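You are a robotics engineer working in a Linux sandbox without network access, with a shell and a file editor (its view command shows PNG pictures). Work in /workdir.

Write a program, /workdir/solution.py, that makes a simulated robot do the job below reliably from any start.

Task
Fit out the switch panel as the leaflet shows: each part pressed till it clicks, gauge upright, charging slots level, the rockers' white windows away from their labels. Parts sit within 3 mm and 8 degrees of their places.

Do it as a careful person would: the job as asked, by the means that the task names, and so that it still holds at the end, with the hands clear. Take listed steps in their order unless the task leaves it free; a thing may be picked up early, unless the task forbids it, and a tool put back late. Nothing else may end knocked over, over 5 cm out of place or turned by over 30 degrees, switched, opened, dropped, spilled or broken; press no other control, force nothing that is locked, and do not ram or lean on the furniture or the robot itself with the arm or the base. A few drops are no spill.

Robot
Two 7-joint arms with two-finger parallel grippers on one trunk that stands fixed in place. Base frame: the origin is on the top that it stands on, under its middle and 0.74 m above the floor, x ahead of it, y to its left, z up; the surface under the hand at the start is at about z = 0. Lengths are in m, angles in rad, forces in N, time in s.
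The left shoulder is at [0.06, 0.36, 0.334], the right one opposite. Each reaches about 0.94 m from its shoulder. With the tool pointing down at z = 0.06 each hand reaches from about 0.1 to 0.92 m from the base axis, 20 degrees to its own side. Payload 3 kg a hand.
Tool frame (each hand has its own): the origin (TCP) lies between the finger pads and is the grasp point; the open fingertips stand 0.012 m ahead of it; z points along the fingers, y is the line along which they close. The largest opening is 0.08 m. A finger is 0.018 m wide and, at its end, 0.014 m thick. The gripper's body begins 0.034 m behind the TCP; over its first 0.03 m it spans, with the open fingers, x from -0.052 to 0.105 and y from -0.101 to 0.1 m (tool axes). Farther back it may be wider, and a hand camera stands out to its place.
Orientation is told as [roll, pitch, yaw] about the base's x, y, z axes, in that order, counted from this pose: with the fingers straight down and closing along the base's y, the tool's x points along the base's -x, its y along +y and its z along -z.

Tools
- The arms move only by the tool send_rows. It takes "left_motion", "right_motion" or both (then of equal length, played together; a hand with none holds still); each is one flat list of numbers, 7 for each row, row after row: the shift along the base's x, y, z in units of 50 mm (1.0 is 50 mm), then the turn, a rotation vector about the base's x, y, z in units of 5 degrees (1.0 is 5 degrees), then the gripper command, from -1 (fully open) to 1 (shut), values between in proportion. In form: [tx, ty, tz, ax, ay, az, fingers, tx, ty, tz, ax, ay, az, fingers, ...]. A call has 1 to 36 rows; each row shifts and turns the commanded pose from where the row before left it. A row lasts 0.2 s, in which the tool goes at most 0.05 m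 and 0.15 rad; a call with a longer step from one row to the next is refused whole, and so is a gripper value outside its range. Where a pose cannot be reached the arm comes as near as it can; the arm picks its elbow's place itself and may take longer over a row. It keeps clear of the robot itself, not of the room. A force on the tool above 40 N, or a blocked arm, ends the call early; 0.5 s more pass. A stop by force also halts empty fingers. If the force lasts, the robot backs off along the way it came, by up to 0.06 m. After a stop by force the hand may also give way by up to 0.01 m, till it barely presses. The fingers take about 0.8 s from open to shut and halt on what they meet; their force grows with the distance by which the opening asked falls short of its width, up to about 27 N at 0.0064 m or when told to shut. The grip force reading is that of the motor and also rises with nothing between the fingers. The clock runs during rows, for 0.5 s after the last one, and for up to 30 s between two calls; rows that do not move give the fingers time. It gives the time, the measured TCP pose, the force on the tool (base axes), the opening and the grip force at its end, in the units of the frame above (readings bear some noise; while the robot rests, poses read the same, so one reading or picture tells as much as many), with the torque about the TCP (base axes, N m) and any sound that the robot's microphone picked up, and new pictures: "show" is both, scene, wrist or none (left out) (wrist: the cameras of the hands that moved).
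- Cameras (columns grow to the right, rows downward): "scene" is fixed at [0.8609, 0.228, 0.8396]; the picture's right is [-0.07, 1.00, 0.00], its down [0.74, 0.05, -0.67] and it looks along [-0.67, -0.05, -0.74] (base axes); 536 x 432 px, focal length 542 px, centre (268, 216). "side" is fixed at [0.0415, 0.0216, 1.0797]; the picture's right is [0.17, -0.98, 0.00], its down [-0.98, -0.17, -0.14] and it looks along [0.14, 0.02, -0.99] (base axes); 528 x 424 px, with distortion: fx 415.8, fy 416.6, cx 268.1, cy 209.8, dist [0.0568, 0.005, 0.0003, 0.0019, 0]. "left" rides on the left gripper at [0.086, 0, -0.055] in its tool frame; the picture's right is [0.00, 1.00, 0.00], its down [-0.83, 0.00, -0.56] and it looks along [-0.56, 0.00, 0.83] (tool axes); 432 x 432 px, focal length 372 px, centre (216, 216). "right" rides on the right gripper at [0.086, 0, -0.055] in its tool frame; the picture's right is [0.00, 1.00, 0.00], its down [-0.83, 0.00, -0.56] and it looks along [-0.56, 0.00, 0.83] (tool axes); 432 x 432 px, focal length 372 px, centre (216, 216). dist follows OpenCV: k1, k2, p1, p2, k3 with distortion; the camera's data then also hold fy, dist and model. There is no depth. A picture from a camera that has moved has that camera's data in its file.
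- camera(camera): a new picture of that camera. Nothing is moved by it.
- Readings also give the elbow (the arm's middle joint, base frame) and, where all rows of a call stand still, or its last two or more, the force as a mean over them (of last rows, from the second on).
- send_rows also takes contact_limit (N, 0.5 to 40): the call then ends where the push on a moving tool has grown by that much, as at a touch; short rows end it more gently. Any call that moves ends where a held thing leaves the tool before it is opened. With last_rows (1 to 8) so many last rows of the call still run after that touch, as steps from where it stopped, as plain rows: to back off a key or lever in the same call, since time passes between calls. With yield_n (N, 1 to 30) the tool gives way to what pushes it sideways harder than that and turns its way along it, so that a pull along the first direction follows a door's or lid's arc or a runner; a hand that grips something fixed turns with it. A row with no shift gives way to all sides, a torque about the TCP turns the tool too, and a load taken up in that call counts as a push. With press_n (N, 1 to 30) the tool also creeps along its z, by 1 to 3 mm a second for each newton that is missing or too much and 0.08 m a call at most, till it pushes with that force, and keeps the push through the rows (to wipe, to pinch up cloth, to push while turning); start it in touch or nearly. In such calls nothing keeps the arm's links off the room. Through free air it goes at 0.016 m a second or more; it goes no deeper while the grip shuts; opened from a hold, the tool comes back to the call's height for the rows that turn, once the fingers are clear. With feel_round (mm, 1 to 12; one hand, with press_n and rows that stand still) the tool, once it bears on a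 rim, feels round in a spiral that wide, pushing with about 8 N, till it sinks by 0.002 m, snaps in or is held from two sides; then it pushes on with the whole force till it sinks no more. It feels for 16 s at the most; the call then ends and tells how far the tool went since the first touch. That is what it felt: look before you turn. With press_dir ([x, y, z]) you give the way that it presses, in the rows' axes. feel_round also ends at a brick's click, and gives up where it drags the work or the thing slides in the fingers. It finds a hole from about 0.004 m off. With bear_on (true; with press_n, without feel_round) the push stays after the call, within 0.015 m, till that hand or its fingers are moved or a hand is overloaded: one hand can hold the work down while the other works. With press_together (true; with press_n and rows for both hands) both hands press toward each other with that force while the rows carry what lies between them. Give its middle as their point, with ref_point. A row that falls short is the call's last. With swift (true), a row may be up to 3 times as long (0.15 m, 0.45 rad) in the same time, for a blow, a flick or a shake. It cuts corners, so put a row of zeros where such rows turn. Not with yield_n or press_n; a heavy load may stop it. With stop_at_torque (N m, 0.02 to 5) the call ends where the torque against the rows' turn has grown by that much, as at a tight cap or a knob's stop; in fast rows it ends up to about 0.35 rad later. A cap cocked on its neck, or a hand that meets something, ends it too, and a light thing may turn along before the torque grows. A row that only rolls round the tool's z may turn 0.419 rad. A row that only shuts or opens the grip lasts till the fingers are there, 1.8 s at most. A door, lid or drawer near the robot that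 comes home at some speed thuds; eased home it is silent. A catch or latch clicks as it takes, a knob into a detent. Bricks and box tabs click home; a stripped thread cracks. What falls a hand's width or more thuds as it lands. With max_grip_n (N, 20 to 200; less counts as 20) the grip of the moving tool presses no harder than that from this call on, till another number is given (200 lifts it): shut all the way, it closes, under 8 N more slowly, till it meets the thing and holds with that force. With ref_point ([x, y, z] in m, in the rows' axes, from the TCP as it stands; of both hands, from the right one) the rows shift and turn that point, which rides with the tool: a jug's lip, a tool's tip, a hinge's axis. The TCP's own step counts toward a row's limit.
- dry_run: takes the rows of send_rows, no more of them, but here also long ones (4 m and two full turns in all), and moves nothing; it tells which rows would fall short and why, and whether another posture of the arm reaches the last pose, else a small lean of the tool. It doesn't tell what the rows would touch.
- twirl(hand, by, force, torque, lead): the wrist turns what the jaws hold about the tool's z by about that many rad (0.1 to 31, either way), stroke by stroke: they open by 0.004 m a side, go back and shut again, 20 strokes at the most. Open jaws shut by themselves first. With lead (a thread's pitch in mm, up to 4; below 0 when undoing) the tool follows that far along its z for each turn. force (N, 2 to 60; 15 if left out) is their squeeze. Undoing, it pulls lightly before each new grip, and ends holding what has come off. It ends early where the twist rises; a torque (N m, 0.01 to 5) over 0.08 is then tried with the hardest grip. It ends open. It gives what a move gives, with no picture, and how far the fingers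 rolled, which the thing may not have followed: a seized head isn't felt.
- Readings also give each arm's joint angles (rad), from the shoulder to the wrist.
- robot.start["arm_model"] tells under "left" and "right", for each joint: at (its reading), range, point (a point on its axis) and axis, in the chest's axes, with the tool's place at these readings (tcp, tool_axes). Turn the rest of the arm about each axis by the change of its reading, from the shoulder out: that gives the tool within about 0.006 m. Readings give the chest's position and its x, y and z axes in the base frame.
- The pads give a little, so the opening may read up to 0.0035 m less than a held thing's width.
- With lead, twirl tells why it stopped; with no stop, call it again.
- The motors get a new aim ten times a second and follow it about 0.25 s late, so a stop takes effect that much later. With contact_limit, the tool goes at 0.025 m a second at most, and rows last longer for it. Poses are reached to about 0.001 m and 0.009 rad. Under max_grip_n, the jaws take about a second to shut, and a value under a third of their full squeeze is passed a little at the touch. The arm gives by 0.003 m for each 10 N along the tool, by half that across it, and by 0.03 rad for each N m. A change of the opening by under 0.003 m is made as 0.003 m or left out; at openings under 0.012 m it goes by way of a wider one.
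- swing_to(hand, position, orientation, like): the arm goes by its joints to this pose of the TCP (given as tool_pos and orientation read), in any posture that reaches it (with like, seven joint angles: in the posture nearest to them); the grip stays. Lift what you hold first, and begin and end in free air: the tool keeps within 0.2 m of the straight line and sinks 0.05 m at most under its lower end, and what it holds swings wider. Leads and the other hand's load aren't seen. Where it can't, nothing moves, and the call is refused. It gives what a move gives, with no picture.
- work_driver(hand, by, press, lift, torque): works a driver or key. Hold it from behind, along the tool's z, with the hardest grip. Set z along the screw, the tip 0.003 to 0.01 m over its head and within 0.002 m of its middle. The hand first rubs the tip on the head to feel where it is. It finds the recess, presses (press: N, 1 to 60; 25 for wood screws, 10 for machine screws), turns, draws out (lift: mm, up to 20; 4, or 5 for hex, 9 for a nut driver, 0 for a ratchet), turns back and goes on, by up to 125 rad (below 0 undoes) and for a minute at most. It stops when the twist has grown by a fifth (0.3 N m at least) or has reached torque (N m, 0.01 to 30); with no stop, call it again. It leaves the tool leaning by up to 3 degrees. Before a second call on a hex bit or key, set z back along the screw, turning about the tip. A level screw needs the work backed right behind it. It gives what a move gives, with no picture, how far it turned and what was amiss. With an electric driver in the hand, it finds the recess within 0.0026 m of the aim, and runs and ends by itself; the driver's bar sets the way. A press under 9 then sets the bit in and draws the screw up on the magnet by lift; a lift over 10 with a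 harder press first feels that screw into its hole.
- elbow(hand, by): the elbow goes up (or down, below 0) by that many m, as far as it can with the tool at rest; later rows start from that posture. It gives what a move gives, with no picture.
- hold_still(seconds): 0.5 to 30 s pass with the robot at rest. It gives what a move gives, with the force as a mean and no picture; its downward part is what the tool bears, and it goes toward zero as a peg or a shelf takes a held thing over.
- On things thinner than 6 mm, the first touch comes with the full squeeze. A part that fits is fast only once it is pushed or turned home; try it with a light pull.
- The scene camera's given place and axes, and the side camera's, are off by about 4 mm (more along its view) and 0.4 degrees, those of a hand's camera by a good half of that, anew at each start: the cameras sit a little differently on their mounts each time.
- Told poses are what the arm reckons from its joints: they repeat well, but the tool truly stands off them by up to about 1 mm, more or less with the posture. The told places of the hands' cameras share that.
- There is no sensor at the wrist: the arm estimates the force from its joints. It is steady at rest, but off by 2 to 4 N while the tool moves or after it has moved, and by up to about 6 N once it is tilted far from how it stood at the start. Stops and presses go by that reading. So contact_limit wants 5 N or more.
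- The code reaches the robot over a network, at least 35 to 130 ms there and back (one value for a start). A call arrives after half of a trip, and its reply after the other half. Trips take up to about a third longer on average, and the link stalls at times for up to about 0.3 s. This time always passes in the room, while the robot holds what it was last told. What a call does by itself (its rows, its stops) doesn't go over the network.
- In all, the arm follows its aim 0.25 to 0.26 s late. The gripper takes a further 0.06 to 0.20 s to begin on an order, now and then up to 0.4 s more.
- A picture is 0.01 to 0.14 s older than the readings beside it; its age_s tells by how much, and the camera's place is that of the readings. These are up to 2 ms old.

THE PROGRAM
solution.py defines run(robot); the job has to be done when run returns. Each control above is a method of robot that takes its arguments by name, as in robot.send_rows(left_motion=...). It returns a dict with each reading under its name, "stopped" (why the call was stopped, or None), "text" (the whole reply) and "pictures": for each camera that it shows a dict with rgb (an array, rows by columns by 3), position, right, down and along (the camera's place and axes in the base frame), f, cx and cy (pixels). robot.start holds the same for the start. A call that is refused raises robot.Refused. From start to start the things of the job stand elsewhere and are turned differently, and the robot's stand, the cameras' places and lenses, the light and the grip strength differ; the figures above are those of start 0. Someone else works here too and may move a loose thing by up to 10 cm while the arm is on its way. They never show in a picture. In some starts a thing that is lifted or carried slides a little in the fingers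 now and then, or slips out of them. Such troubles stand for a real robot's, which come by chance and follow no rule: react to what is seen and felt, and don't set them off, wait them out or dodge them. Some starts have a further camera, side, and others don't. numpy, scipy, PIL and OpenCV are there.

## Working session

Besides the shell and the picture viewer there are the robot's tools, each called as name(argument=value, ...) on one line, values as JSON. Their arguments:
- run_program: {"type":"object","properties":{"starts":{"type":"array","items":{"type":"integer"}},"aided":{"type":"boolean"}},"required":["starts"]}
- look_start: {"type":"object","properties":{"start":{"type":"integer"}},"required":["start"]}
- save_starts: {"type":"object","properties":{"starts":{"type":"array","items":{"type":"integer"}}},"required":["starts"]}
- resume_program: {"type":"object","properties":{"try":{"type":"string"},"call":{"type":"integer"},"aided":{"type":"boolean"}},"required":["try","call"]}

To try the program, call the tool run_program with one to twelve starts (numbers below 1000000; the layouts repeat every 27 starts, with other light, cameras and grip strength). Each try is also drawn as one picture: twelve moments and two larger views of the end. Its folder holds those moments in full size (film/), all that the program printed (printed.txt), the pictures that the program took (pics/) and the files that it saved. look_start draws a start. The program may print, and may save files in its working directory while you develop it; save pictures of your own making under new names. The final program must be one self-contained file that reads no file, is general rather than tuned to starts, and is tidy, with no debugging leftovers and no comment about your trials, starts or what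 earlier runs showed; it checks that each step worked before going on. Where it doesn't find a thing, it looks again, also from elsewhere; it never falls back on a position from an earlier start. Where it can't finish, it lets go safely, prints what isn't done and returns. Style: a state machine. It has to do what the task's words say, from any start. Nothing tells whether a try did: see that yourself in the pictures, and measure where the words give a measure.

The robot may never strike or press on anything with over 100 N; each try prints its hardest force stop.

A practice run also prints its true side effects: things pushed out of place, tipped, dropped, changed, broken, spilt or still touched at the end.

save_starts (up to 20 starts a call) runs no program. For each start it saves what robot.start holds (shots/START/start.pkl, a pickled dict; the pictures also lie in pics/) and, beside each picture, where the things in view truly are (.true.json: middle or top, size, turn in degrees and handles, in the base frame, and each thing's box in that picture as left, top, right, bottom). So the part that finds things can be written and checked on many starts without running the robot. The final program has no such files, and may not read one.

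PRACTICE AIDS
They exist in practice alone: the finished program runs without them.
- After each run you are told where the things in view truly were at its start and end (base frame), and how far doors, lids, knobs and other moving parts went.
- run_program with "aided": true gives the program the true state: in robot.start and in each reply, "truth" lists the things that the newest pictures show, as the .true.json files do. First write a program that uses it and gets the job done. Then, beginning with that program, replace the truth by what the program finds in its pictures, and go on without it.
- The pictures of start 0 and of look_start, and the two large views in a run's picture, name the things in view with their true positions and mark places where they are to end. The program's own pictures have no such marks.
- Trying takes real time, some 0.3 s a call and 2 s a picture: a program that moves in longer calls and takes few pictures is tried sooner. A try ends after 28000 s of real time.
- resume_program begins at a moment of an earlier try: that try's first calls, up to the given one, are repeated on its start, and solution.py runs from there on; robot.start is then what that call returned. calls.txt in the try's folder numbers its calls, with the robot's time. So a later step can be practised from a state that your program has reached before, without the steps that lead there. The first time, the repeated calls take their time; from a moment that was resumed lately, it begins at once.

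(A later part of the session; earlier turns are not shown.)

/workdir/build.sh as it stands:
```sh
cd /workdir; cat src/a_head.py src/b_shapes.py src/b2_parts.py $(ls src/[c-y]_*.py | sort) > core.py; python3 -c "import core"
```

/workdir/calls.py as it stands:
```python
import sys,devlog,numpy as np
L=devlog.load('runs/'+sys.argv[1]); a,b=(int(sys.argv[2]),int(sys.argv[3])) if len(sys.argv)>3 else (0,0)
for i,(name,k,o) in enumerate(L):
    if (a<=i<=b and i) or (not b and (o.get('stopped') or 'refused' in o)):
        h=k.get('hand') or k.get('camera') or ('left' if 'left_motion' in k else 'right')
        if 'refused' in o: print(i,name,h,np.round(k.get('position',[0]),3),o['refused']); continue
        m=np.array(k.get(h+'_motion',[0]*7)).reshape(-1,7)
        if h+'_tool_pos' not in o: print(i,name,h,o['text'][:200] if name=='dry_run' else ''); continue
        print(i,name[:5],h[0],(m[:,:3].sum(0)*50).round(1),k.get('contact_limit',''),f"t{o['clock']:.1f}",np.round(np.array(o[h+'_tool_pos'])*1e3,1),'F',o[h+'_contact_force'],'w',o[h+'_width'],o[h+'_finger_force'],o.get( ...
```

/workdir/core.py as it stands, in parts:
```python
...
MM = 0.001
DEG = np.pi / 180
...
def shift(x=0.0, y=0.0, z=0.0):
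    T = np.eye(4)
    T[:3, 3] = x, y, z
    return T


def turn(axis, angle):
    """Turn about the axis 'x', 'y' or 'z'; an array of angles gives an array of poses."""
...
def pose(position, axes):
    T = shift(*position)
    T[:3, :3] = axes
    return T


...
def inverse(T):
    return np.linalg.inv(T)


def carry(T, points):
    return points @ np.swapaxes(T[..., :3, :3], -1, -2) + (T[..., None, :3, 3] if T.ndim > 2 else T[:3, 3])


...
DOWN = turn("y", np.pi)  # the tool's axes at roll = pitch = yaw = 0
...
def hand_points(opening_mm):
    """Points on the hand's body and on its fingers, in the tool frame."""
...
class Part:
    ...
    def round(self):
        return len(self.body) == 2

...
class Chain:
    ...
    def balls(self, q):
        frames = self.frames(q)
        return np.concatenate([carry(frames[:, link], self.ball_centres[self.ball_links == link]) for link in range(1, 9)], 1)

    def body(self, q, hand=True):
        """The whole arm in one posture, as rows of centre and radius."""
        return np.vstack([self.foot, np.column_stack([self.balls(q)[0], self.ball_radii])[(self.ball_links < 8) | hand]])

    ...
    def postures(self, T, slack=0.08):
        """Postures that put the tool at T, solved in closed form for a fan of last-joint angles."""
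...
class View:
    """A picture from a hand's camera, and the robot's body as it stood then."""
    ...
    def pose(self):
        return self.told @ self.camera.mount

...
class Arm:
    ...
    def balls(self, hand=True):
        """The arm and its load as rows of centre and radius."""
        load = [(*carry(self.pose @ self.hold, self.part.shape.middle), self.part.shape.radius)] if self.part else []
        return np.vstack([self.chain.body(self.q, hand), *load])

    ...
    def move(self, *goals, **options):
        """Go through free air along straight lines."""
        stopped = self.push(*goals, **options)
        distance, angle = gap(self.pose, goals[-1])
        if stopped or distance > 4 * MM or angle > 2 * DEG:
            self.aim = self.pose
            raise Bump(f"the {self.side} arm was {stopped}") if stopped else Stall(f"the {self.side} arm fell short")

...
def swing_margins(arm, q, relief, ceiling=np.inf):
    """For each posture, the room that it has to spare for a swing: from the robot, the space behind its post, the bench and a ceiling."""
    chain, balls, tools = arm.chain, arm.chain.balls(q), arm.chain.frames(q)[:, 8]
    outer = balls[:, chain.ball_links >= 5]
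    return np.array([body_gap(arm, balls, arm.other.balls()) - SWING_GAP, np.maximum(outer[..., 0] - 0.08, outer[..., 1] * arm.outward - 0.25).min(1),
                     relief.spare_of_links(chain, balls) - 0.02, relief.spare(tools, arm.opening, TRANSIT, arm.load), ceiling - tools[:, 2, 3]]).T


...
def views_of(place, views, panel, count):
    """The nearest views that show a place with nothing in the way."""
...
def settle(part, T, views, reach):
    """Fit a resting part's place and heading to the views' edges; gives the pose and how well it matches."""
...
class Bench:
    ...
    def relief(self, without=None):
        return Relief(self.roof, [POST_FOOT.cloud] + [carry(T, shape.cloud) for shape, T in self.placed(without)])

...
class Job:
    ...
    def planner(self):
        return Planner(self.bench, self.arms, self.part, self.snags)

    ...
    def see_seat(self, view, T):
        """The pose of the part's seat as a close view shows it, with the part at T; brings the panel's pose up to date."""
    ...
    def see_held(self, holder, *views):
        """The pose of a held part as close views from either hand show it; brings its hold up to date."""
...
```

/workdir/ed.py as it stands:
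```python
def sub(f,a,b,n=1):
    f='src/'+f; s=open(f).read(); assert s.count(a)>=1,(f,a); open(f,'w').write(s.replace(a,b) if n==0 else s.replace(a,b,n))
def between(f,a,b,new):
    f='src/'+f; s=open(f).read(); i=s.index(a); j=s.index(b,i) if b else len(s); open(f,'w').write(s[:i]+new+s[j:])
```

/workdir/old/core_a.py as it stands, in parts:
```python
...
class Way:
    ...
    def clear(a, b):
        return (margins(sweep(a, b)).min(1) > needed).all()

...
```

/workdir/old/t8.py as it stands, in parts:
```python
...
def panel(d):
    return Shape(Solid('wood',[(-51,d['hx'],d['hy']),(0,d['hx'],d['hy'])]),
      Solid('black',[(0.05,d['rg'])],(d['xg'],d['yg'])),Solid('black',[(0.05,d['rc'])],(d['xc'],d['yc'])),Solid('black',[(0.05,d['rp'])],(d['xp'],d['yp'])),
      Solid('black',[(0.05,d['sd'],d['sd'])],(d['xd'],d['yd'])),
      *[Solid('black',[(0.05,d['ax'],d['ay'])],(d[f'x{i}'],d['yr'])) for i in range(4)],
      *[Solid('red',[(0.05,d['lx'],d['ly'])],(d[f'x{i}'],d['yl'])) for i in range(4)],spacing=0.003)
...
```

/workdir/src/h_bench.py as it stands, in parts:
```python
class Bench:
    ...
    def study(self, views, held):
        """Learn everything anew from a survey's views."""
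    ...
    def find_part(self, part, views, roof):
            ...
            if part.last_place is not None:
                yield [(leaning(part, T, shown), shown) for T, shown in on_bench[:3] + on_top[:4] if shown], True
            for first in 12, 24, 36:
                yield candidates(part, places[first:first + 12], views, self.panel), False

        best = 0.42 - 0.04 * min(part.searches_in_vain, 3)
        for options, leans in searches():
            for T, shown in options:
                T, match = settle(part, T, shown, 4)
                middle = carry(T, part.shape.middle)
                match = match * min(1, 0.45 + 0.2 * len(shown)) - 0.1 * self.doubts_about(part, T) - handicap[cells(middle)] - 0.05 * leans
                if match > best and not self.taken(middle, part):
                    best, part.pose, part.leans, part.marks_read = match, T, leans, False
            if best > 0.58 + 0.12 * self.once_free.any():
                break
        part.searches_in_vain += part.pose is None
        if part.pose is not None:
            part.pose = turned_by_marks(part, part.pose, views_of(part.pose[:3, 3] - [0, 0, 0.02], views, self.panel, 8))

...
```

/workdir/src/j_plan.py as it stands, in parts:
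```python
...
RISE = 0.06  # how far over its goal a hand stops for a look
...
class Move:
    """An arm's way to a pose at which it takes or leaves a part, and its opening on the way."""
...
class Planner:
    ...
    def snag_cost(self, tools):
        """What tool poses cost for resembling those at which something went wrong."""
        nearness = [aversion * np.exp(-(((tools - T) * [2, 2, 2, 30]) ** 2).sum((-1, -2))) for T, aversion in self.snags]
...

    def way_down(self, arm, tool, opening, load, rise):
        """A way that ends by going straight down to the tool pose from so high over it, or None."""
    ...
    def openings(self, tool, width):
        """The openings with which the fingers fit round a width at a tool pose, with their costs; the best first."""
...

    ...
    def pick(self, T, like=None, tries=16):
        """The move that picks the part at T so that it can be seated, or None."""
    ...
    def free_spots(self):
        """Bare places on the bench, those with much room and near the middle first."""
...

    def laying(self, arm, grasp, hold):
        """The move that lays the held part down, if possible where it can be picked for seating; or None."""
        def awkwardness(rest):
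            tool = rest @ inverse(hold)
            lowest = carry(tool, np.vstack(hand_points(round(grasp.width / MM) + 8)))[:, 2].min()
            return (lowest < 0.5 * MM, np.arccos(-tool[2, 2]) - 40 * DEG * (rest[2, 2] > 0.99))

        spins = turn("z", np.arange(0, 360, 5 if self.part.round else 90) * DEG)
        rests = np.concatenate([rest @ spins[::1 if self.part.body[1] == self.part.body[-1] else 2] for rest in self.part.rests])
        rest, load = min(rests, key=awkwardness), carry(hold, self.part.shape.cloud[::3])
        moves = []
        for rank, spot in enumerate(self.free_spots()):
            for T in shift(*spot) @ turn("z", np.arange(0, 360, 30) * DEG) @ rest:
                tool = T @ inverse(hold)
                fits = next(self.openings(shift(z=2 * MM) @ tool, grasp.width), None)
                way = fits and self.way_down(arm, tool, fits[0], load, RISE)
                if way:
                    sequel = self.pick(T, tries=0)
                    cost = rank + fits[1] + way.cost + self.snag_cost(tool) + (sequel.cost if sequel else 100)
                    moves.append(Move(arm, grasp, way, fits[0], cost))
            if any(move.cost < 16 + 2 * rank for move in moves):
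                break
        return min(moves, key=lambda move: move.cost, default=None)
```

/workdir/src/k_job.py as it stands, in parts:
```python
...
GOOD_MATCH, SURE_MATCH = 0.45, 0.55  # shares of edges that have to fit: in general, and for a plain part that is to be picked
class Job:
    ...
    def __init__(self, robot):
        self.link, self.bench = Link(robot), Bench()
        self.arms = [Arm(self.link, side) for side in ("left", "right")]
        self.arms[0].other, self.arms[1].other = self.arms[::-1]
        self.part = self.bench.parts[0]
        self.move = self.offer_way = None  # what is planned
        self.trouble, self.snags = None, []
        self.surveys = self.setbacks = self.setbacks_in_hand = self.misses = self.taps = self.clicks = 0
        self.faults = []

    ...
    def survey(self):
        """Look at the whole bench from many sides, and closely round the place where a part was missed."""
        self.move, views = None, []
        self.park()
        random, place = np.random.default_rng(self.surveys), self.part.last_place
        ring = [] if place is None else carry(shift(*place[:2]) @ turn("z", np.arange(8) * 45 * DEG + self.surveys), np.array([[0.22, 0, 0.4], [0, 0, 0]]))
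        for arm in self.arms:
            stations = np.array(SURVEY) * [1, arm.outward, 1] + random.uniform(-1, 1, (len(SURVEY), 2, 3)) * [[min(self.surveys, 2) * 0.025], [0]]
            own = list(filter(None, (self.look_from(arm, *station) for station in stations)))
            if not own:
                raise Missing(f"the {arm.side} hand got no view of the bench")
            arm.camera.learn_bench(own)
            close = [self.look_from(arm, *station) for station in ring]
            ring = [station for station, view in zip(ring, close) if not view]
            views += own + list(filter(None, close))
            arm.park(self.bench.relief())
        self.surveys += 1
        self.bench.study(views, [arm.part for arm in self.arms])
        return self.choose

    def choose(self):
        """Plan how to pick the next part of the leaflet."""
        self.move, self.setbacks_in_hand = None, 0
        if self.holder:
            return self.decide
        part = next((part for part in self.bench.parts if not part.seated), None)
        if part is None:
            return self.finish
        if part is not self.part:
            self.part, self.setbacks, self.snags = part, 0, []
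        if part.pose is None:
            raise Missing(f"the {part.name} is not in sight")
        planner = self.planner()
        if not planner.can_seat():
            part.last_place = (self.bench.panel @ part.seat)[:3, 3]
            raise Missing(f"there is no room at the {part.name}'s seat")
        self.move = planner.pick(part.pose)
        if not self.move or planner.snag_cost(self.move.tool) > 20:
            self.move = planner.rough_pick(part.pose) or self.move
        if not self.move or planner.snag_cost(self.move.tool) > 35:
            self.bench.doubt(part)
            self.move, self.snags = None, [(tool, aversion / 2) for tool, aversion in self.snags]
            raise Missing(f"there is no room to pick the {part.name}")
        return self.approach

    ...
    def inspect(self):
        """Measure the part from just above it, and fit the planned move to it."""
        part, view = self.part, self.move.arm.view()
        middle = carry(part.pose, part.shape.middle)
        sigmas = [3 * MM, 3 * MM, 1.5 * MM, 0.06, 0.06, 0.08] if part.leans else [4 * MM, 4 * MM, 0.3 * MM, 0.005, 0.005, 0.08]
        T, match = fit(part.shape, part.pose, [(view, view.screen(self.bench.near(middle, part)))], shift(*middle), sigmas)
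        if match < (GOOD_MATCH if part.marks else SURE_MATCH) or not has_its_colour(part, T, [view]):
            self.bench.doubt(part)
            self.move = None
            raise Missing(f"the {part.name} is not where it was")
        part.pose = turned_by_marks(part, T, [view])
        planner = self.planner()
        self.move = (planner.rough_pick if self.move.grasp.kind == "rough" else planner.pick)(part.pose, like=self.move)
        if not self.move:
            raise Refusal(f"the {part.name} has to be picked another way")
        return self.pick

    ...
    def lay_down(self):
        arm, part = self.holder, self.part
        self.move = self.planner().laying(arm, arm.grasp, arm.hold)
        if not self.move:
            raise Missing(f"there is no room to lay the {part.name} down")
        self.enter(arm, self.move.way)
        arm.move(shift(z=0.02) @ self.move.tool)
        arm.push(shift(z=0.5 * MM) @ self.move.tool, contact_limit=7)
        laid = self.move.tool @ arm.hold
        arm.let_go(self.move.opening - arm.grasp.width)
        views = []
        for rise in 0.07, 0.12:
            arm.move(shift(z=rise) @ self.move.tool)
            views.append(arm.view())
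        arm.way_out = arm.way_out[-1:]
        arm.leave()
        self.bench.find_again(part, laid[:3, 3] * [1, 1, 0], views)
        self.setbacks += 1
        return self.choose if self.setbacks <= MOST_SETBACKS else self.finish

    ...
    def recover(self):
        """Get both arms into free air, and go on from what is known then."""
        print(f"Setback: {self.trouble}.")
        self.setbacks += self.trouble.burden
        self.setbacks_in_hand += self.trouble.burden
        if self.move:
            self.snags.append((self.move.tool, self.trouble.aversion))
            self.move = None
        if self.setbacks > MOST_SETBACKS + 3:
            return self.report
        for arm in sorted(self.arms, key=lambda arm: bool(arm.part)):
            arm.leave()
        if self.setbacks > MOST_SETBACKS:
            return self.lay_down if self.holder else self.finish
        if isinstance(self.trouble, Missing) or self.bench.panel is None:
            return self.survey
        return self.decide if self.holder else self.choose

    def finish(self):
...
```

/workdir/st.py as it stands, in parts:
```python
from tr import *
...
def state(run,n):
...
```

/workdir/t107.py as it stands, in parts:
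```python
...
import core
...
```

```bash
cd /workdir && export OPENBLAS_NUM_THREADS=1 && python3 - <<'E'
from ed import *
between('j_plan.py','    def laying(',None,'''    def laying(self, arm, grasp, hold):
        """The move that lays the held part down, if possible where it can be picked for seating; or None.

        Where the hand cannot bring it into a steady pose, it is set down as it hangs, to topple as it may.
        """
        def awkwardness(rest):
            tool = rest @ inverse(hold)
            return (carry(tool, hand)[:, 2].min() < 0.5 * MM, np.arccos(-tool[2, 2]) - 40 * DEG * (rest[2, 2] > 0.99))

        hand, load = np.vstack(hand_points(round(grasp.width / MM) + 8)), carry(hold, self.part.shape.cloud[::3])
        spins = turn("z", np.arange(0, 360, 5 if self.part.round else 90) * DEG)
        rests = np.concatenate([rest @ spins[::1 if self.part.body[1] == self.part.body[-1] else 2] for rest in self.part.rests])
        hanging = shift(z=MM + np.vstack([hand, load])[:, 2].max()) @ DOWN @ hold
        moves = []
        for rest, (rank, spot) in itertools.product((min(rests, key=awkwardness), hanging), enumerate(self.free_spots())):
            if any(move.cost < 14 + 2 * rank or rest is hanging for move in moves):
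                break
            for T in shift(*spot) @ turn("z", np.arange(0, 360, 30) * DEG) @ rest:
                tool = T @ inverse(hold)
                fits = next(self.openings(shift(z=2 * MM) @ tool, grasp.width), None)
                way = fits and self.way_down(arm, tool, fits[0], load, RISE)
                if way:
                    sequel = rest is not hanging and self.pick(T, tries=0)
                    cost = rank + fits[1] + way.cost + self.snag_cost(tool) + (sequel.cost if sequel else 100)
                    moves.append(Move(arm, grasp, way, fits[0], cost))
        return min(moves, key=lambda move: move.cost, default=None)


''')
sub('j_plan.py','move.cost < 14 + 2 * rank','move.cost < 15 + 2 * rank')
sub('k_job.py','''        self.trouble, self.snags = None, []
''','''        self.trouble, self.snags, self.survey_due = None, [], True
''')
sub('k_job.py','''        self.surveys += 1
        self.bench.study(views, [arm.part for arm in self.arms])
''','''        self.surveys += 1
        self.bench.study(views, [arm.part for arm in self.arms])
        self.survey_due = False
''')
sub('k_job.py','''        if self.holder:
            return self.decide
        part = next''','''        if self.survey_due:
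            return self.survey
        if self.holder:
            return self.decide
        part = next''')
sub('k_job.py','''        if isinstance(self.trouble, Missing) or self.bench.panel is None:
            return self.survey
        return self.decide if self.holder else self.choose
''','''        if self.survey_due:
            return self.survey
        self.survey_due = isinstance(self.trouble, Missing)
        if self.holder:
            return self.lay_down if self.survey_due else self.decide
        return self.choose
''')
sub('k_job.py','if match < (GOOD_MATCH if part.marks else SURE_MATCH)','if match < (GOOD_MATCH if part.marks else SURE_MATCH) + 0.1 * part.leans')
sub('h_bench.py','''                T, match = settle(part, T, shown, 4)
''','''                T, match = settle(part, T, shown, 4)
                if match > 0.35 and part.last_place is not None:
                    T, match = settle(part, T, views_of(T[:3, 3] - [0, 0, 0.015], views, self.panel, 9), 2)
''')
sub('h_bench.py','0.05 * leans','0.08 * leans')
E
sh build.sh; python3 t107.py 038_start59 622 706 6; python3 t107.py 035_start59 163 249 2
```

```text
level 0 n 136 [[-101, 168], [17, 352], [-112, 556], [41, -48], [-122, 744], [17, 1116], [50, 1078], [155, -63], [316, -216], [-2, -51], [152, 21], [337, -152]]
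    0.49 [  42. 1086.  -42.] 82 1
    0.49 [  42. 1086.  -42.] 82 1
    0.52 [  39. 1090.  -42.] 0 1
    0.47 [  38. 1091.  -42.] 0 1
    0.48 [  36. 1094.  -42.] 0 1
    0.47 [-98. 161. -42.] 180 4
level 0.051000000000000004 n 2 [[14, -5], [-23, -32]]
    0.0 [-12.   1. -18.] 0 4
    0.53 [ 2. -1.  0.] 84 4
    0.51 [2. 0. 0.] 84 9
    0.42 [5. 1. 9.] 180 4
    0.0 [5. 1. 9.] 180 9
    0.25 [11. -2.  9.] 0 4
    0.37 [-10. -17.   0.] 84 4
    0.0 [-10. -17.   0.] 84 9
    0.0 [ -7. -18.   9.] 82 4
    0.31 [ -5. -14.   9.] 180 4
    0.23 [32. -3.  9.] 82 4
    0.0 [ -8. -28.   9.] 0 4
    0.54 [  40. 1090.  -40.] 61 1
    0.54 [  40. 1090.  -40.] 61 1
    0.6 [  37. 1092.  -44.] 154 1
    0.6 [  37. 1092.  -44.] 154 1
    0.6 [  39. 1090.  -42.] 25 1
    0.6 [  39. 1090.  -42.] 25 1
    0.0 [-10.   3.  -2.] 8 4
    0.54 [ 1.  0. -3.] 89 4
    0.54 [ 1. -0. -3.] 89 9
    0.55 [-8.  3.  0.] 154 4
    0.0 [-8.  3.  0.] 154 9
    0.27 [9. 1. 2.] 8 4
true 0.0 [array([0.59, 0.16]), array([0.73, 0.19]), array([0.71, 0.14]), array([0.53, 0.08])]
true 0.45004345975946336 [array([0.91, 0.41]), array([0.75, 0.38]), array([0.78, 0.28]), array([0.84, 0.39])]Traceback (most recent call last):
  File "/workdir/t107.py", line 16, in <module>
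    b.find_part(p,V,carve(V,False))
    ~~~~~~~~~~~^^^^^^^^^^^^^^^^^^^^
  File "/workdir/core.py", line 1461, in find_part
    handicap = 0.25 * remote - 0.12 * (self.once_free & ~(on_panel & (part.paint == "black")))
                                       ^^^^^^^^^^^^^^
AttributeError: 'Bench' object has no attribute 'once_free'
```

```bash
cd /workdir && export OPENBLAS_NUM_THREADS=1 && cat > t108.py <<'E'
from st import *
import core
f0=core.fit; M=[]
def spy(shape,*a):
    T,m=f0(shape,*a); M.append(m); return T,m
core.fit=spy
for run in sys.argv[1:]:
    L=devlog.load('runs/'+run); out=[]
    for f in sorted(glob.glob(f'runs/{run}/st/*_align.pkl')+glob.glob(f'runs/{run}/st/*_sight.pkl')):
        job=pickle.load(open(f,'rb'))[0]; n=int(f.split('/')[-1][:4]); arm=job.move.arm
        v=View(L[n+1][2]['pictures'][arm.side],arm.camera,arm.opening,np.vstack([arm.balls(hand=False),arm.other.balls()])); M.clear(); P=job.bench.panel@job.part.seat
        try: T=job.see_held(arm,v); S=job.see_seat(v,T); out.append((*M[-2:],1e3*np.linalg.norm((S-P)[:2,3])))
        except Setback as e: print(f,e)
    out=np.array(out); print(run,len(out),'min match',out[:,:2].min(0),'median',np.median(out,0),'max move',out[:,2].max(),flush=True)
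E
(python3 t108.py 038_start38 038_start34 038_start35 > o1.txt 2>&1 &); python3 t108.py 038_start44 038_start36; cat > t109.py <<'E'
from st import *
job=state('038_start59','0771_lay_down'); arm=job.holder; t0=time.time(); m=job.planner().laying(arm,arm.grasp,arm.hold); print(m and (m.tool,m.cost),time.time()-t0)
E
python3 t109.py; sleep 15; cat o1.txt; sed -n '/slipped/,$p' runs/038_start34/trace.txt | grep -v "   fit" | cut -c1-100 | head -24
```

```text
038_start44 18 min match [0.806 0.918] median [0.912 0.988 0.294] max move 1.6702735495054881
038_start36 18 min match [0.816 0.893] median [0.919 0.997 0.265] max move 2.43095353200869
(array([[ 0.5  ,  0.866, -0.   ,  0.34 ],
       [ 0.866, -0.5  , -0.   ,  0.061],
       [-0.   ,  0.   , -1.   ,  0.018],
       [ 0.   ,  0.   ,  0.   ,  1.   ]]), np.float64(101.39890324953643)) 0.3066227436065674
038_start38 10 min match [0.762 0.834] median [0.924 0.982 0.359] max move 0.67762344849612
038_start34 18 min match [0.84  0.892] median [0.894 0.981 0.226] max move 0.6305261125236309
038_start35 18 min match [0.741 0.914] median [0.887 1.    0.274] max move 1.1584115675886553
   !! the yellow rocker slipped out of the left hand
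651 t=1006/1209 recover [yellow rocker]
651 t=1006/1209 survey [yellow rocker]
733 t=1129/1318 choose [yellow rocker]
733 t=1129/1318 approach [yellow rocker] right rough 7.6
738 t=1147/1329 inspect [yellow rocker]
739 t=1147/1331 pick [yellow rocker] right rough 5.9
745 t=1156/1338 decide [yellow rocker]
745 t=1156/1338 lay_down [yellow rocker]
   !! the right arm fell short
754 t=1168/1353 recover [yellow rocker]
755 t=1170/1355 choose [yellow rocker]
   !! the yellow rocker is not in sight
755 t=1170/1355 recover [yellow rocker]
755 t=1170/1355 survey [yellow rocker]
832 t=1286/1459 choose [yellow rocker]
832 t=1286/1467 approach [yellow rocker] right body 14.3
839 t=1314/1488 inspect [yellow rocker]
840 t=1314/1491 pick [yellow rocker] right body 14.3
846 t=1324/1499 decide [yellow rocker]
846 t=1324/1500 hold_out [yellow rocker] left head 3.4
   !! the yellow rocker slipped out of the right hand
847 t=1327/1503 recover [yellow rocker]
847 t=1327/1503 survey [yellow rocker]
```

```bash
cd /workdir && export OPENBLAS_NUM_THREADS=1 && python3 calls.py 038_start34 746 755 | cut -c1-220; grep -B3 "no clear route" runs/038_*/trace.txt | grep -v "  fit" | cut -c1-120
```

```text
746 swing r [0 0 0]  t1160.2 [340.5  62.2 159.2] F [1.8, 0.1, 2.7] w 0.0525 30.9  
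747 dry_run right every row is in reach
748 send_ r [  1.7 120.  -70.5]  t1162.3 [343.  182.2  88.3] F [0.8, 0.8, 2.6] w 0.0525 30.7  
749 send_ r [  0.   0. -40.]  t1163.2 [342.5 182.4  49. ] F [0.8, 1.2, 3.4] w 0.0525 31.0  
750 send_ r [  0.    0.  -19.5] 7 t1164.6 [343.1 182.   29.8] F [1.3, 1.1, 3.0] w 0.0525 30.9  
751 send_ r [0. 0. 0.]  t1165.8 [343.1 182.   29.7] F [1.2, 1.2, 3.4] w 0.0683 0.1  
752 send_ r [ 0.   0.  69.5]  t1167.1 [343.1 181.3  99.6] F [1.0, 1.5, 2.0] w 0.0683 0.0  
753 camera right 
754 send_ r [ 0.  0. 50.]  t1168.2 [343.  181.8 133.9] F [1.0, 2.5, 1.2] w 0.0683 0.1  
755 send_ r [  -2.1 -120.    25.4]  t1170.4 [340.6  61.5 159.2] F [1.6, 0.7, 1.6] w 0.0683 0.1  
runs/038_start36/trace.txt-360 t=604/764 pick [red rocker] right body 16.8
runs/038_start36/trace.txt-366 t=613/771 decide [red rocker]
runs/038_start36/trace.txt-366 t=613/772 hold_out [red rocker] left head 3.0
runs/038_start36/trace.txt:   !! no clear route for the left arm
--
runs/038_start36/trace.txt-452 t=742/922 pick [green rocker] right body 16.8
runs/038_start36/trace.txt-458 t=751/929 decide [green rocker]
runs/038_start36/trace.txt-458 t=751/930 hold_out [green rocker] left head 3.4
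runs/038_start36/trace.txt:   !! no clear route for the left arm
--
runs/038_start59/trace.txt-269 t=413/561 recover [dimmer]
runs/038_start59/trace.txt-271 t=417/565 decide [dimmer]
runs/038_start59/trace.txt-271 t=417/566 hold_out [dimmer] right head 3.9
runs/038_start59/trace.txt:   !! no clear route for the left arm
```

```bash
cd /workdir && export OPENBLAS_NUM_THREADS=1 && python3 - <<'E'
from ed import *
sub('k_job.py','''            arm.move(shift(z=rise) @ self.move.tool)
            views.append''','''            with contextlib.suppress(Stall):
                arm.move(shift(z=rise) @ self.move.tool)
            views.append''')
E
sh build.sh; cat > t110.py <<'E'
from st import *
for run,n in ('038_start36',366),('038_start36',458),('038_start59',271):
    job=state(run,f'{n:04d}_hold_out'); rec=[f for f in sorted(glob.glob(f'runs/{run}/st/*_recover.pkl')) if int(f.split('/')[-1][:4])>=n][0]
    j2=pickle.load(open(rec,'rb'))[0]; arm=j2.arms[0]; relief=j2.bench.relief()
    goal=job.offer_way.postures[1] if arm.part else job.move.way.postures[0]
    if not arm.part and job.move.arm.side!='left': goal=arm.parked
    print(rec,bool(arm.part),np.round(arm.q,1),np.round(goal,1),np.round(arm.pose[:3,3],2),np.round(arm.chain.tool(goal)[:3,3],2),np.round(arm.other.pose[:3,3],2)); print(swing_margins(arm,np.array([arm.q,goal,job.offer_way.other_q]),relief))
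E
python3 t110.py; python3 calls.py 038_start36 366 374 | cut -c1-160;  python3 calls.py 038_start59 268 276 | cut -c1-160
```

```text
runs/038_start36/st/0374_recover.pkl False [-1.2 -0.5 -0.   2.1 -0.   1.4 -0.8] [-1.3  0.9  1.7  2.8 -0.3  0.2 -1. ] [0.21 0.75 0.5 ] [0.41 0.06 0.25] [ 0.41 -0.1   0.13]
[[0.012 0.155 0.461 0.359   inf]
 [0.012 0.199 0.235 0.03    inf]
 [0.012 0.154 0.461 0.358   inf]]
runs/038_start36/st/0464_recover.pkl False [-1.1 -0.4 -0.   2.1 -0.   1.5 -0.8] [-1.3  0.9  1.7  2.8 -0.3  0.2 -1. ] [0.21 0.75 0.5 ] [0.41 0.06 0.25] [ 0.41 -0.1   0.13]
[[0.012 0.156 0.461 0.358   inf]
 [0.012 0.198 0.238 0.031   inf]
 [0.012 0.154 0.461 0.358   inf]]
runs/038_start59/st/0274_recover.pkl True [-1.2  0.6  1.2  2.6 -2.5 -0.4 -2.2] [-1.   1.4  1.3  2.6  1.8  0.1 -0.3] [0.34 0.17 0.18] [0.34 0.03 0.12] [ 0.21 -0.75  0.5 ]
[[0.012 0.185 0.089 0.096   inf]
 [0.012 0.185 0.041 0.024   inf]
 [0.012 0.154 0.46  0.35    inf]]
366 send_ r [ 0.  0. 90.]  t613.3 [359.2 230.4 111.1] F [-1.2, 0.3, -1.5] w 0.0363 42.1  
367 swing r [0 0 0]  t616.5 [295.5 166.4 141.8] F [-0.7, 1.4, 0.2] w 0.0363 42.0  
368 swing r [0 0 0]  t618.2 [229.6  88.5 158.1] F [1.1, 2.2, -1.1] w 0.0363 42.3  
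369 swing r [0 0 0]  t621.1 [249.3  56.1 183.6] F [1.4, 0.8, -2.2] w 0.0363 42.1  
370 swing r [0 0 0]  t623.1 [370.3 -27.  166.6] F [-1.4, 2.1, -1.6] w 0.0363 42.1  
371 swing r [0 0 0]  t625.2 [410.9 -98.9 129.8] F [-0.6, 1.3, -1.3] w 0.0363 41.8  
372 dry_run right every row is in reach
373 send_ r [-0.  0. -0.]  t626.0 [410.6 -99.4 129.8] F [0.0, 1.1, -1.2] w 0.0363 42.1  
374 send_ l [0. 0. 0.]  t627.2 [212.8 753.4 503.5] F [-0.5, -0.7, 0.8] w 0.0507 0.1  
268 camera left 
269 camera right 
270 send_ r [ -0.  -82.9  55.9]  t415.4 [339.8 -64.8 220.3] F [1.5, -1.4, -2.5] w 0.0484 0.0  
271 send_ l [ 0.  73.2 68.1]  t417.0 [339.6 171.4 184.8] F [3.0, 1.1, 0.4] w 0.0231 31.8  
272 swing r [0 0 0]  t419.1 [339.9 -64.5 319.9] F [0.4, -0.2, -2.7] w 0.0484 0.1  
273 swing r [0 0 0]  t421.7 [ 498.3 -409.4  435.5] F [0.2, 2.5, -3.0] w 0.0484 0.1  
274 swing r [0 0 0]  t424.4 [ 212.7 -754.4  503.4] F [0.1, 1.5, -2.0] w 0.0484 0.1  
275 swing l [0 0 0]  t429.6 [340.5 -53.9 135.4] F [2.3, 2.6, 0.6] w 0.0231 32.1  
276 dry_run left every row is in reach
```

run_program(starts=[38,59,31,37,43,62], aided=true)

```text
start 38: the program ran to its end; ended at 1272 s after 833 calls; force stops 1, the hardest at 113 N; side effects: none; picture: runs/039_start38/film.png
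truly, at the start (base frame, m): switch panel middle [0.213, 0.045, 0.026], turned 177.0 degrees; battery gauge middle [0.233, -0.136, 0.02], turned 2.0 degrees; charging outlet middle [0.27, -0.208, 0.021], turned -66.0 degrees; power outlet middle [0.364, -0.192, 0.015], turned -79.0 degrees; dimmer unit middle [0.35, -0.12, 0.016], turned 31.0 degrees; dimmer knob middle [0.099, -0.079, 0.01], turned -44.0 degrees; yellow rocker switch middle [0.309, 0.224, 0.012], turned -135.0 degrees; blue rocker switch middle [0.396, -0.007, 0.012], turned -149.0 degrees; green rocker switch middle [0.177, 0.221, 0.012], turned -83.0 degrees; red rocker switch middle [0.254, 0.339, 0.012], turned 85.0 degrees; heat gun switch middle [0.817, -0.074, 0.219], turned to -24.0 degrees (shut -24.0, open 24.0); bench rag middle [0.85, -0.207, 0.162], its own corners [[0.95, -0.238, 0.161], [0.95, -0.237, 0.163], [0.753, -0.236, 0.163], [0.751, -0.236, 0.161]], 66% lying open; heat gun middle [0.842, -0.007, 0.193], turned 82.0 degrees; leaflet middle [0.549, 0.035, 0.133], turned -90.0 degrees; multimeter middle [0.88, 0.24, 0.177], turned 90.0 degrees; red hose tail middle [0.331, 0.49, 0.031], turned -90.0 degrees
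truly, at the end (base frame, m): switch panel middle [0.215, 0.044, 0.026], turned 177.0 degrees; battery gauge middle [0.299, 0.004, 0.043], turned 177.0 degrees; charging outlet middle [0.228, 0.008, 0.042], turned -3.0 degrees; power outlet middle [0.173, 0.011, 0.042], turned -156.0 degrees; dimmer unit middle [0.117, 0.014, 0.051], turned 177.0 degrees; dimmer knob middle [0.117, 0.014, 0.07], turned -5.0 degrees; yellow rocker switch middle [0.301, 0.068, 0.046], turned 177.0 degrees; blue rocker switch middle [0.245, 0.071, 0.046], turned 176.0 degrees; green rocker switch middle [0.189, 0.074, 0.046], turned 177.0 degrees; red rocker switch middle [0.133, 0.077, 0.046], turned 177.0 degrees
truly, parts that move: heat gun switch turns from -24 (shut) to 24 (open) degrees: -24 at the start, -24 to -24 on the way, -24 at the end; crimper release valve turns from 0 (shut) to 90 (open) degrees: 0 at the start, 0 to 0 on the way, 0 at the end
Setback: the left arm was stopped on its way out: stopped in row 5 (left hand): the held thing left the tool; the commanded pose is now the measured one.
Setback: the gauge slipped out of the left hand.
gauge: clicked, 0.3 mm and 0.2 degrees from its place
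charging outlet: clicked, 1.4 mm and 0.5 degrees from its place
power outlet: clicked, 0.9 mm and 0.3 degrees from its place
dimmer: clicked, 0.8 mm and 0.8 degrees from its place
knob: clicked, 0.2 mm and 0.4 degrees from its place
red rocker: clicked, 1.1 mm and 1.1 degrees from its place
green rocker: clicked, 0.8 mm and 1.1 degrees from its place
blue rocker: clicked, 1.3 mm and 0.8 degrees from its place
Setback: the yellow rocker slipped out of the right hand.
yellow rocker: clicked, 0.8 mm and 0.3 degrees from its place
All parts are fitted and have clicked.

start 59: the program ran to its end; ended at 1810 s after 1193 calls; force stops 0; side effects: none; picture: runs/039_start59/film.png
truly, at the start (base frame, m): switch panel middle [0.293, -0.134, 0.026], turned -1.0 degrees; battery gauge middle [0.467, -0.3, 0.02], turned -6.0 degrees; charging outlet middle [0.319, 0.1, 0.021], turned -150.0 degrees; power outlet middle [0.304, -0.354, 0.015], turned 131.0 degrees; dimmer unit middle [0.465, -0.403, 0.016], turned 122.0 degrees; dimmer knob middle [0.291, 0.032, 0.01], turned 177.0 degrees; yellow rocker switch middle [0.349, 0.189, 0.012], turned 169.0 degrees; blue rocker switch middle [0.233, 0.004, 0.012], turned -34.0 degrees; green rocker switch middle [0.103, 0.215, 0.012], turned 58.0 degrees; red rocker switch middle [0.42, 0.18, 0.012], turned -22.0 degrees; multimeter middle [0.93, 0.14, 0.177], turned 90.0 degrees; leaflet middle [0.562, -0.029, 0.133], turned -89.0 degrees; heat gun middle [0.892, -0.107, 0.193], turned 82.0 degrees; red hose tail middle [0.381, 0.39, 0.031], turned -90.0 degrees; strainer bowl middle [0.3, 0.305, 0.028], turned -90.0 degrees; yellow hose tail middle [0.327, 0.39, 0.031], turned -90.0 degrees
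truly, at the end (base frame, m): switch panel middle [0.292, -0.134, 0.026], turned 0.0 degrees; battery gauge middle [0.206, -0.098, 0.043], turned 0.0 degrees; charging outlet middle [0.277, -0.098, 0.042], turned -180.0 degrees; power outlet middle [0.332, -0.098, 0.042], turned -133.0 degrees; dimmer unit middle [0.388, -0.099, 0.051], turned 0.0 degrees; dimmer knob middle [0.388, -0.099, 0.07], turned -173.0 degrees; yellow rocker switch middle [0.208, -0.162, 0.046], turned 0.0 degrees; blue rocker switch middle [0.264, -0.162, 0.046], turned 0.0 degrees; green rocker switch middle [0.32, -0.162, 0.046], turned 0.0 degrees; red rocker switch middle [0.376, -0.163, 0.046], turned 0.0 degrees
gauge: clicked, 0.2 mm and 0.5 degrees from its place
charging outlet: clicked, 1.7 mm and 0.5 degrees from its place
power outlet: clicked, 0.9 mm and 0.3 degrees from its place
dimmer: clicked, 0.7 mm and 0.9 degrees from its place
knob: clicked, 0.9 mm and 0.3 degrees from its place
red rocker: clicked, 1.3 mm and 1.0 degrees from its place
Setback: the green rocker is not where it was.
Setback: the green rocker slipped out of the right hand.
Setback: the green rocker has to be picked another way.
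green rocker: clicked, 0.7 mm and 0.5 degrees from its place
Setback: the blue rocker slipped out of the left hand.
blue rocker: clicked, 1.2 mm and 0.8 degrees from its place
Setback: the yellow rocker slipped out of the right hand.
yellow rocker: no click, 1.2 mm and 1.1 degrees from its place
yellow rocker: clicked, 0.6 mm and 0.7 degrees from its place
All parts are fitted and have clicked.

start 31: the program ran to its end; ended at 1662 s after 1045 calls; force stops 0; side effects: none; picture: runs/039_start31/film.png
truly, at the start (base frame, m): switch panel middle [0.279, 0.173, 0.026], turned -88.0 degrees; battery gauge middle [0.428, 0.181, 0.02], turned 93.0 degrees; charging outlet middle [0.181, -0.026, 0.021], turned -15.0 degrees; power outlet middle [0.266, -0.03, 0.015], turned -180.0 degrees; dimmer unit middle [0.448, 0.069, 0.016], turned 158.0 degrees; dimmer knob middle [0.335, -0.124, 0.01], turned -138.0 degrees; yellow rocker switch middle [0.418, 0.275, 0.012], turned 45.0 degrees; blue rocker switch middle [0.088, 0.196, 0.012], turned 59.0 degrees; green rocker switch middle [0.088, 0.125, 0.012], turned 12.0 degrees; red rocker switch middle [0.351, 0.374, 0.012], turned 63.0 degrees; leaflet middle [0.599, 0.185, 0.133], turned -90.0 degrees; red hose tail middle [0.381, 0.64, 0.031], turned -90.0 degrees; strainer bowl middle [0.3, 0.555, 0.028], turned -90.0 degrees; yellow hose tail middle [0.327, 0.64, 0.031], turned -90.0 degrees; hose tail holder middle [0.3, 0.64, 0.01], turned -90.0 degrees; strainer screen middle [0.22, 0.555, 0.026], turned -90.0 degrees
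truly, at the end (base frame, m): switch panel middle [0.28, 0.174, 0.026], turned -88.0 degrees; battery gauge middle [0.314, 0.261, 0.043], turned -88.0 degrees; charging outlet middle [0.316, 0.19, 0.042], turned 92.0 degrees; power outlet middle [0.318, 0.135, 0.042], turned -65.0 degrees; dimmer unit middle [0.319, 0.079, 0.051], turned 92.0 degrees; dimmer knob middle [0.319, 0.079, 0.07], turned 135.0 degrees; yellow rocker switch middle [0.25, 0.257, 0.046], turned -88.0 degrees; blue rocker switch middle [0.252, 0.201, 0.046], turned -88.0 degrees; green rocker switch middle [0.253, 0.145, 0.046], turned -88.0 degrees; red rocker switch middle [0.255, 0.089, 0.046], turned -88.0 degrees
truly, parts that move: label printer cover turns from 0 (shut) to 110 (open) degrees: -0 at the start, -0 to -0 on the way, -0 at the end; multimeter dial turns from 0 (shut) to 120 (open) degrees: 0 at the start, 0 to 0 on the way, 0 at the end
gauge: clicked, 0.1 mm and 0.3 degrees from its place
charging outlet: clicked, 1.4 mm and 0.3 degrees from its place
Setback: the power outlet slipped out of the left hand.
power outlet: clicked, 1.2 mm and 0.3 degrees from its place
dimmer: clicked, 0.3 mm and 0.5 degrees from its place
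knob: clicked, 0.1 mm and 0.5 degrees from its place
red rocker: clicked, 0.4 mm and 0.2 degrees from its place
green rocker: clicked, 0.6 mm and 1.1 degrees from its place
Setback: the right fingers found 0 mm, not the blue rocker.
Setback: the blue rocker is not where it was.
Setback: the blue rocker slipped out of the right hand.
blue rocker: clicked, 0.7 mm and 0.9 degrees from its place
yellow rocker: clicked, 0.5 mm and 0.6 degrees from its place
All parts are fitted and have clicked.

start 37: the program ran to its end; ended at 1499 s after 937 calls; force stops 0; side effects: none; picture: runs/039_start37/film.png
truly, at the start (base frame, m): switch panel middle [0.287, -0.167, 0.026], turned -80.0 degrees; battery gauge middle [0.231, -0.399, 0.02], turned -92.0 degrees; charging outlet middle [0.445, -0.247, 0.021], turned -105.0 degrees; power outlet middle [0.311, -0.364, 0.015], turned 58.0 degrees; dimmer unit middle [0.401, -0.354, 0.016], turned -102.0 degrees; dimmer knob middle [0.437, -0.421, 0.01], turned -155.0 degrees; yellow rocker switch middle [0.142, 0.209, 0.012], turned -11.0 degrees; blue rocker switch middle [0.322, 0.029, 0.012], turned -26.0 degrees; green rocker switch middle [0.07, -0.106, 0.012], turned 86.0 degrees; red rocker switch middle [0.197, 0.022, 0.012], turned 17.0 degrees; leaflet middle [0.599, -0.115, 0.133], turned -90.0 degrees; rack back board middle [0.39, -0.595, 0.049], turned -90.0 degrees; rack upright middle [0.267, -0.53, 0.058], turned -90.0 degrees; rack upright middle [0.267, -0.582, 0.058], turned -90.0 degrees; rack upright middle [0.267, -0.478, 0.058], turned -90.0 degrees; heat gun cord middle [0.815, 0.154, 0.165]
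truly, at the end (base frame, m): switch panel middle [0.287, -0.167, 0.026], turned -80.0 degrees; battery gauge middle [0.308, -0.076, 0.043], turned -80.0 degrees; charging outlet middle [0.32, -0.146, 0.042], turned 101.0 degrees; power outlet middle [0.329, -0.2, 0.042], turned 148.0 degrees; dimmer unit middle [0.339, -0.255, 0.051], turned 100.0 degrees; dimmer knob middle [0.339, -0.255, 0.07], turned 97.0 degrees; yellow rocker switch middle [0.245, -0.089, 0.046], turned -80.0 degrees; blue rocker switch middle [0.255, -0.144, 0.046], turned -80.0 degrees; green rocker switch middle [0.264, -0.199, 0.046], turned -80.0 degrees; red rocker switch middle [0.274, -0.254, 0.046], turned -80.0 degrees
truly, parts that move: heat gun switch turns from -24 (shut) to 24 (open) degrees: -24 at the start, -24 to -24 on the way, -24 at the end; multimeter dial turns from 0 (shut) to 120 (open) degrees: -0 at the start, -0 to -0 on the way, -0 at the end; label printer cover turns from 0 (shut) to 110 (open) degrees: -0 at the start, -0 to -0 on the way, -0 at the end
gauge: clicked, 0.1 mm and 0.2 degrees from its place
charging outlet: clicked, 0.9 mm and 0.6 degrees from its place
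power outlet: clicked, 1.0 mm and 0.2 degrees from its place
dimmer: clicked, 0.3 mm and 0.2 degrees from its place
Setback: the right fingers found 0 mm, not the knob.
Setback: the knob is not where it was.
knob: clicked, 0.5 mm and 0.4 degrees from its place
Setback: the red rocker has to be picked another way.
red rocker: clicked, 0.8 mm and 0.8 degrees from its place
green rocker: clicked, 1.0 mm and 0.4 degrees from its place
Setback: the blue rocker slipped out of the right hand.
blue rocker: clicked, 0.4 mm and 1.3 degrees from its place
yellow rocker: clicked, 0.2 mm and 0.5 degrees from its place
All parts are fitted and have clicked.

start 43: the program ran to its end; ended at 1852 s after 1178 calls; force stops 0; side effects: none; picture: runs/039_start43/film.png
truly, at the start (base frame, m): switch panel middle [0.283, -0.059, 0.026], turned -90.0 degrees; battery gauge middle [0.417, -0.083, 0.02], turned -111.0 degrees; charging outlet middle [0.101, -0.098, 0.021], turned -131.0 degrees; power outlet middle [0.17, -0.264, 0.015], turned -118.0 degrees; dimmer unit middle [0.242, -0.304, 0.016], turned 164.0 degrees; dimmer knob middle [0.412, -0.254, 0.01], turned 3.0 degrees; yellow rocker switch middle [0.418, 0.289, 0.012], turned 57.0 degrees; blue rocker switch middle [0.371, 0.143, 0.012], turned -1.0 degrees; green rocker switch middle [0.278, 0.288, 0.012], turned 173.0 degrees; red rocker switch middle [0.404, 0.016, 0.012], turned -112.0 degrees; leaflet middle [0.572, -0.12, 0.133], turned -91.0 degrees; heat gun switch middle [0.867, -0.124, 0.219], turned to -24.0 degrees (shut -24.0, open 24.0); bench rag middle [0.9, -0.258, 0.162], its own corners [[0.999, -0.288, 0.161], [0.999, -0.288, 0.163], [0.803, -0.286, 0.163], [0.801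, -0.286, 0.161]], 66% lying open; rack back board middle [0.39, -0.495, 0.049], turned -90.0 degrees; back board holder middle [0.39, -0.495, 0.012], turned -90.0 degrees; heat gun middle [0.892, -0.057, 0.193], turned 82.0 degrees
truly, at the end (base frame, m): switch panel middle [0.282, -0.058, 0.026], turned -90.0 degrees; battery gauge middle [0.319, 0.027, 0.043], turned -91.0 degrees; charging outlet middle [0.318, -0.044, 0.042], turned -91.0 degrees; power outlet middle [0.318, -0.099, 0.042], turned -23.0 degrees; dimmer unit middle [0.318, -0.155, 0.051], turned -91.0 degrees; dimmer knob middle [0.318, -0.155, 0.07], turned -88.0 degrees; yellow rocker switch middle [0.255, 0.026, 0.046], turned -91.0 degrees; blue rocker switch middle [0.255, -0.03, 0.046], turned -90.0 degrees; green rocker switch middle [0.254, -0.086, 0.046], turned -90.0 degrees; red rocker switch middle [0.254, -0.142, 0.046], turned -90.0 degrees
truly, parts that move: heat gun switch turns from -24 (shut) to 24 (open) degrees: -24 at the start, -24 to -24 on the way, -24 at the end
gauge: clicked, 0.2 mm and 0.2 degrees from its place
charging outlet: clicked, 1.4 mm and 0.6 degrees from its place
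Setback: the power outlet slipped out of the right hand.
power outlet: no click, 0.5 mm and 0.3 degrees from its place
power outlet: clicked, 1.0 mm and 0.3 degrees from its place
dimmer: clicked, 0.6 mm and 0.3 degrees from its place
knob: clicked, 0.2 mm and 0.2 degrees from its place
red rocker: clicked, 0.6 mm and 0.5 degrees from its place
Setback: the green rocker slipped out of the right hand.
green rocker: clicked, 0.0 mm and 1.8 degrees from its place
Setback: the blue rocker slipped out of the left hand.
blue rocker: clicked, 0.7 mm and 1.1 degrees from its place
Setback: the yellow rocker slipped out of the left hand.
Setback: the yellow rocker is not where it was.
yellow rocker: clicked, 0.2 mm and 0.6 degrees from its place
All parts are fitted and have clicked.

start 62: the program ran to its end; ended at 2037 s after 1268 calls; force stops 0; side effects: none; picture: runs/039_start62/film.png
truly, at the start (base frame, m): switch panel middle [0.277, 0.127, 0.026], turned -177.0 degrees; battery gauge middle [0.368, -0.089, 0.02], turned 114.0 degrees; charging outlet middle [0.185, -0.126, 0.021], turned -161.0 degrees; power outlet middle [0.36, -0.167, 0.015], turned 120.0 degrees; dimmer unit middle [0.097, 0.059, 0.016], turned -81.0 degrees; dimmer knob middle [0.38, 0.007, 0.01], turned -71.0 degrees; yellow rocker switch middle [0.265, 0.259, 0.012], turned 173.0 degrees; blue rocker switch middle [0.411, 0.352, 0.012], turned -147.0 degrees; green rocker switch middle [0.372, 0.276, 0.012], turned -96.0 degrees; red rocker switch middle [0.235, 0.378, 0.012], turned 26.0 degrees; leaflet middle [0.573, 0.049, 0.133], turned -87.0 degrees; heat gun plug middle [0.792, 0.13, 0.245], turned 90.0 degrees; strainer bowl middle [0.3, 0.455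, 0.028], turned -90.0 degrees; yellow hose tail middle [0.327, 0.54, 0.031], turned -90.0 degrees; red hose tail middle [0.381, 0.54, 0.031], turned -90.0 degrees; strainer screen middle [0.22, 0.455, 0.026], turned -90.0 degrees
truly, at the end (base frame, m): switch panel middle [0.277, 0.126, 0.026], turned -177.0 degrees; battery gauge middle [0.365, 0.094, 0.043], turned -177.0 degrees; charging outlet middle [0.294, 0.091, 0.042], turned 3.0 degrees; power outlet middle [0.239, 0.089, 0.042], turned -129.0 degrees; dimmer unit middle [0.183, 0.086, 0.051], turned -177.0 degrees; dimmer knob middle [0.183, 0.086, 0.07], turned 116.0 degrees; yellow rocker switch middle [0.265, 0.259, 0.012], turned 173.0 degrees; blue rocker switch middle [0.336, -0.286, 0.012], turned -91.0 degrees; green rocker switch middle [0.248, 0.153, 0.046], turned -177.0 degrees; red rocker switch middle [0.192, 0.151, 0.046], turned -177.0 degrees
gauge: clicked, 0.2 mm and 0.5 degrees from its place
charging outlet: clicked, 1.8 mm and 0.5 degrees from its place
power outlet: clicked, 1.3 mm and 0.3 degrees from its place
dimmer: clicked, 0.9 mm and 0.4 degrees from its place
knob: clicked, 0.4 mm and 0.1 degrees from its place
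Setback: the red rocker slipped out of the right hand.
red rocker: clicked, 0.8 mm and 0.8 degrees from its place
Setback: the green rocker slipped out of the left hand.
green rocker: clicked, 0.8 mm and 0.8 degrees from its place
Setback: the blue rocker cannot be seated as it is held.
Setback: the blue rocker slipped out of the right hand.
Setback: the blue rocker slipped out of the right hand.
Setback: there is no room to pick the blue rocker.
Setback: there is no room to pick the blue rocker.
Setback: there is no room to pick the blue rocker.
Setback: there is no room to pick the blue rocker.
Setback: there is no room to pick the blue rocker.
```

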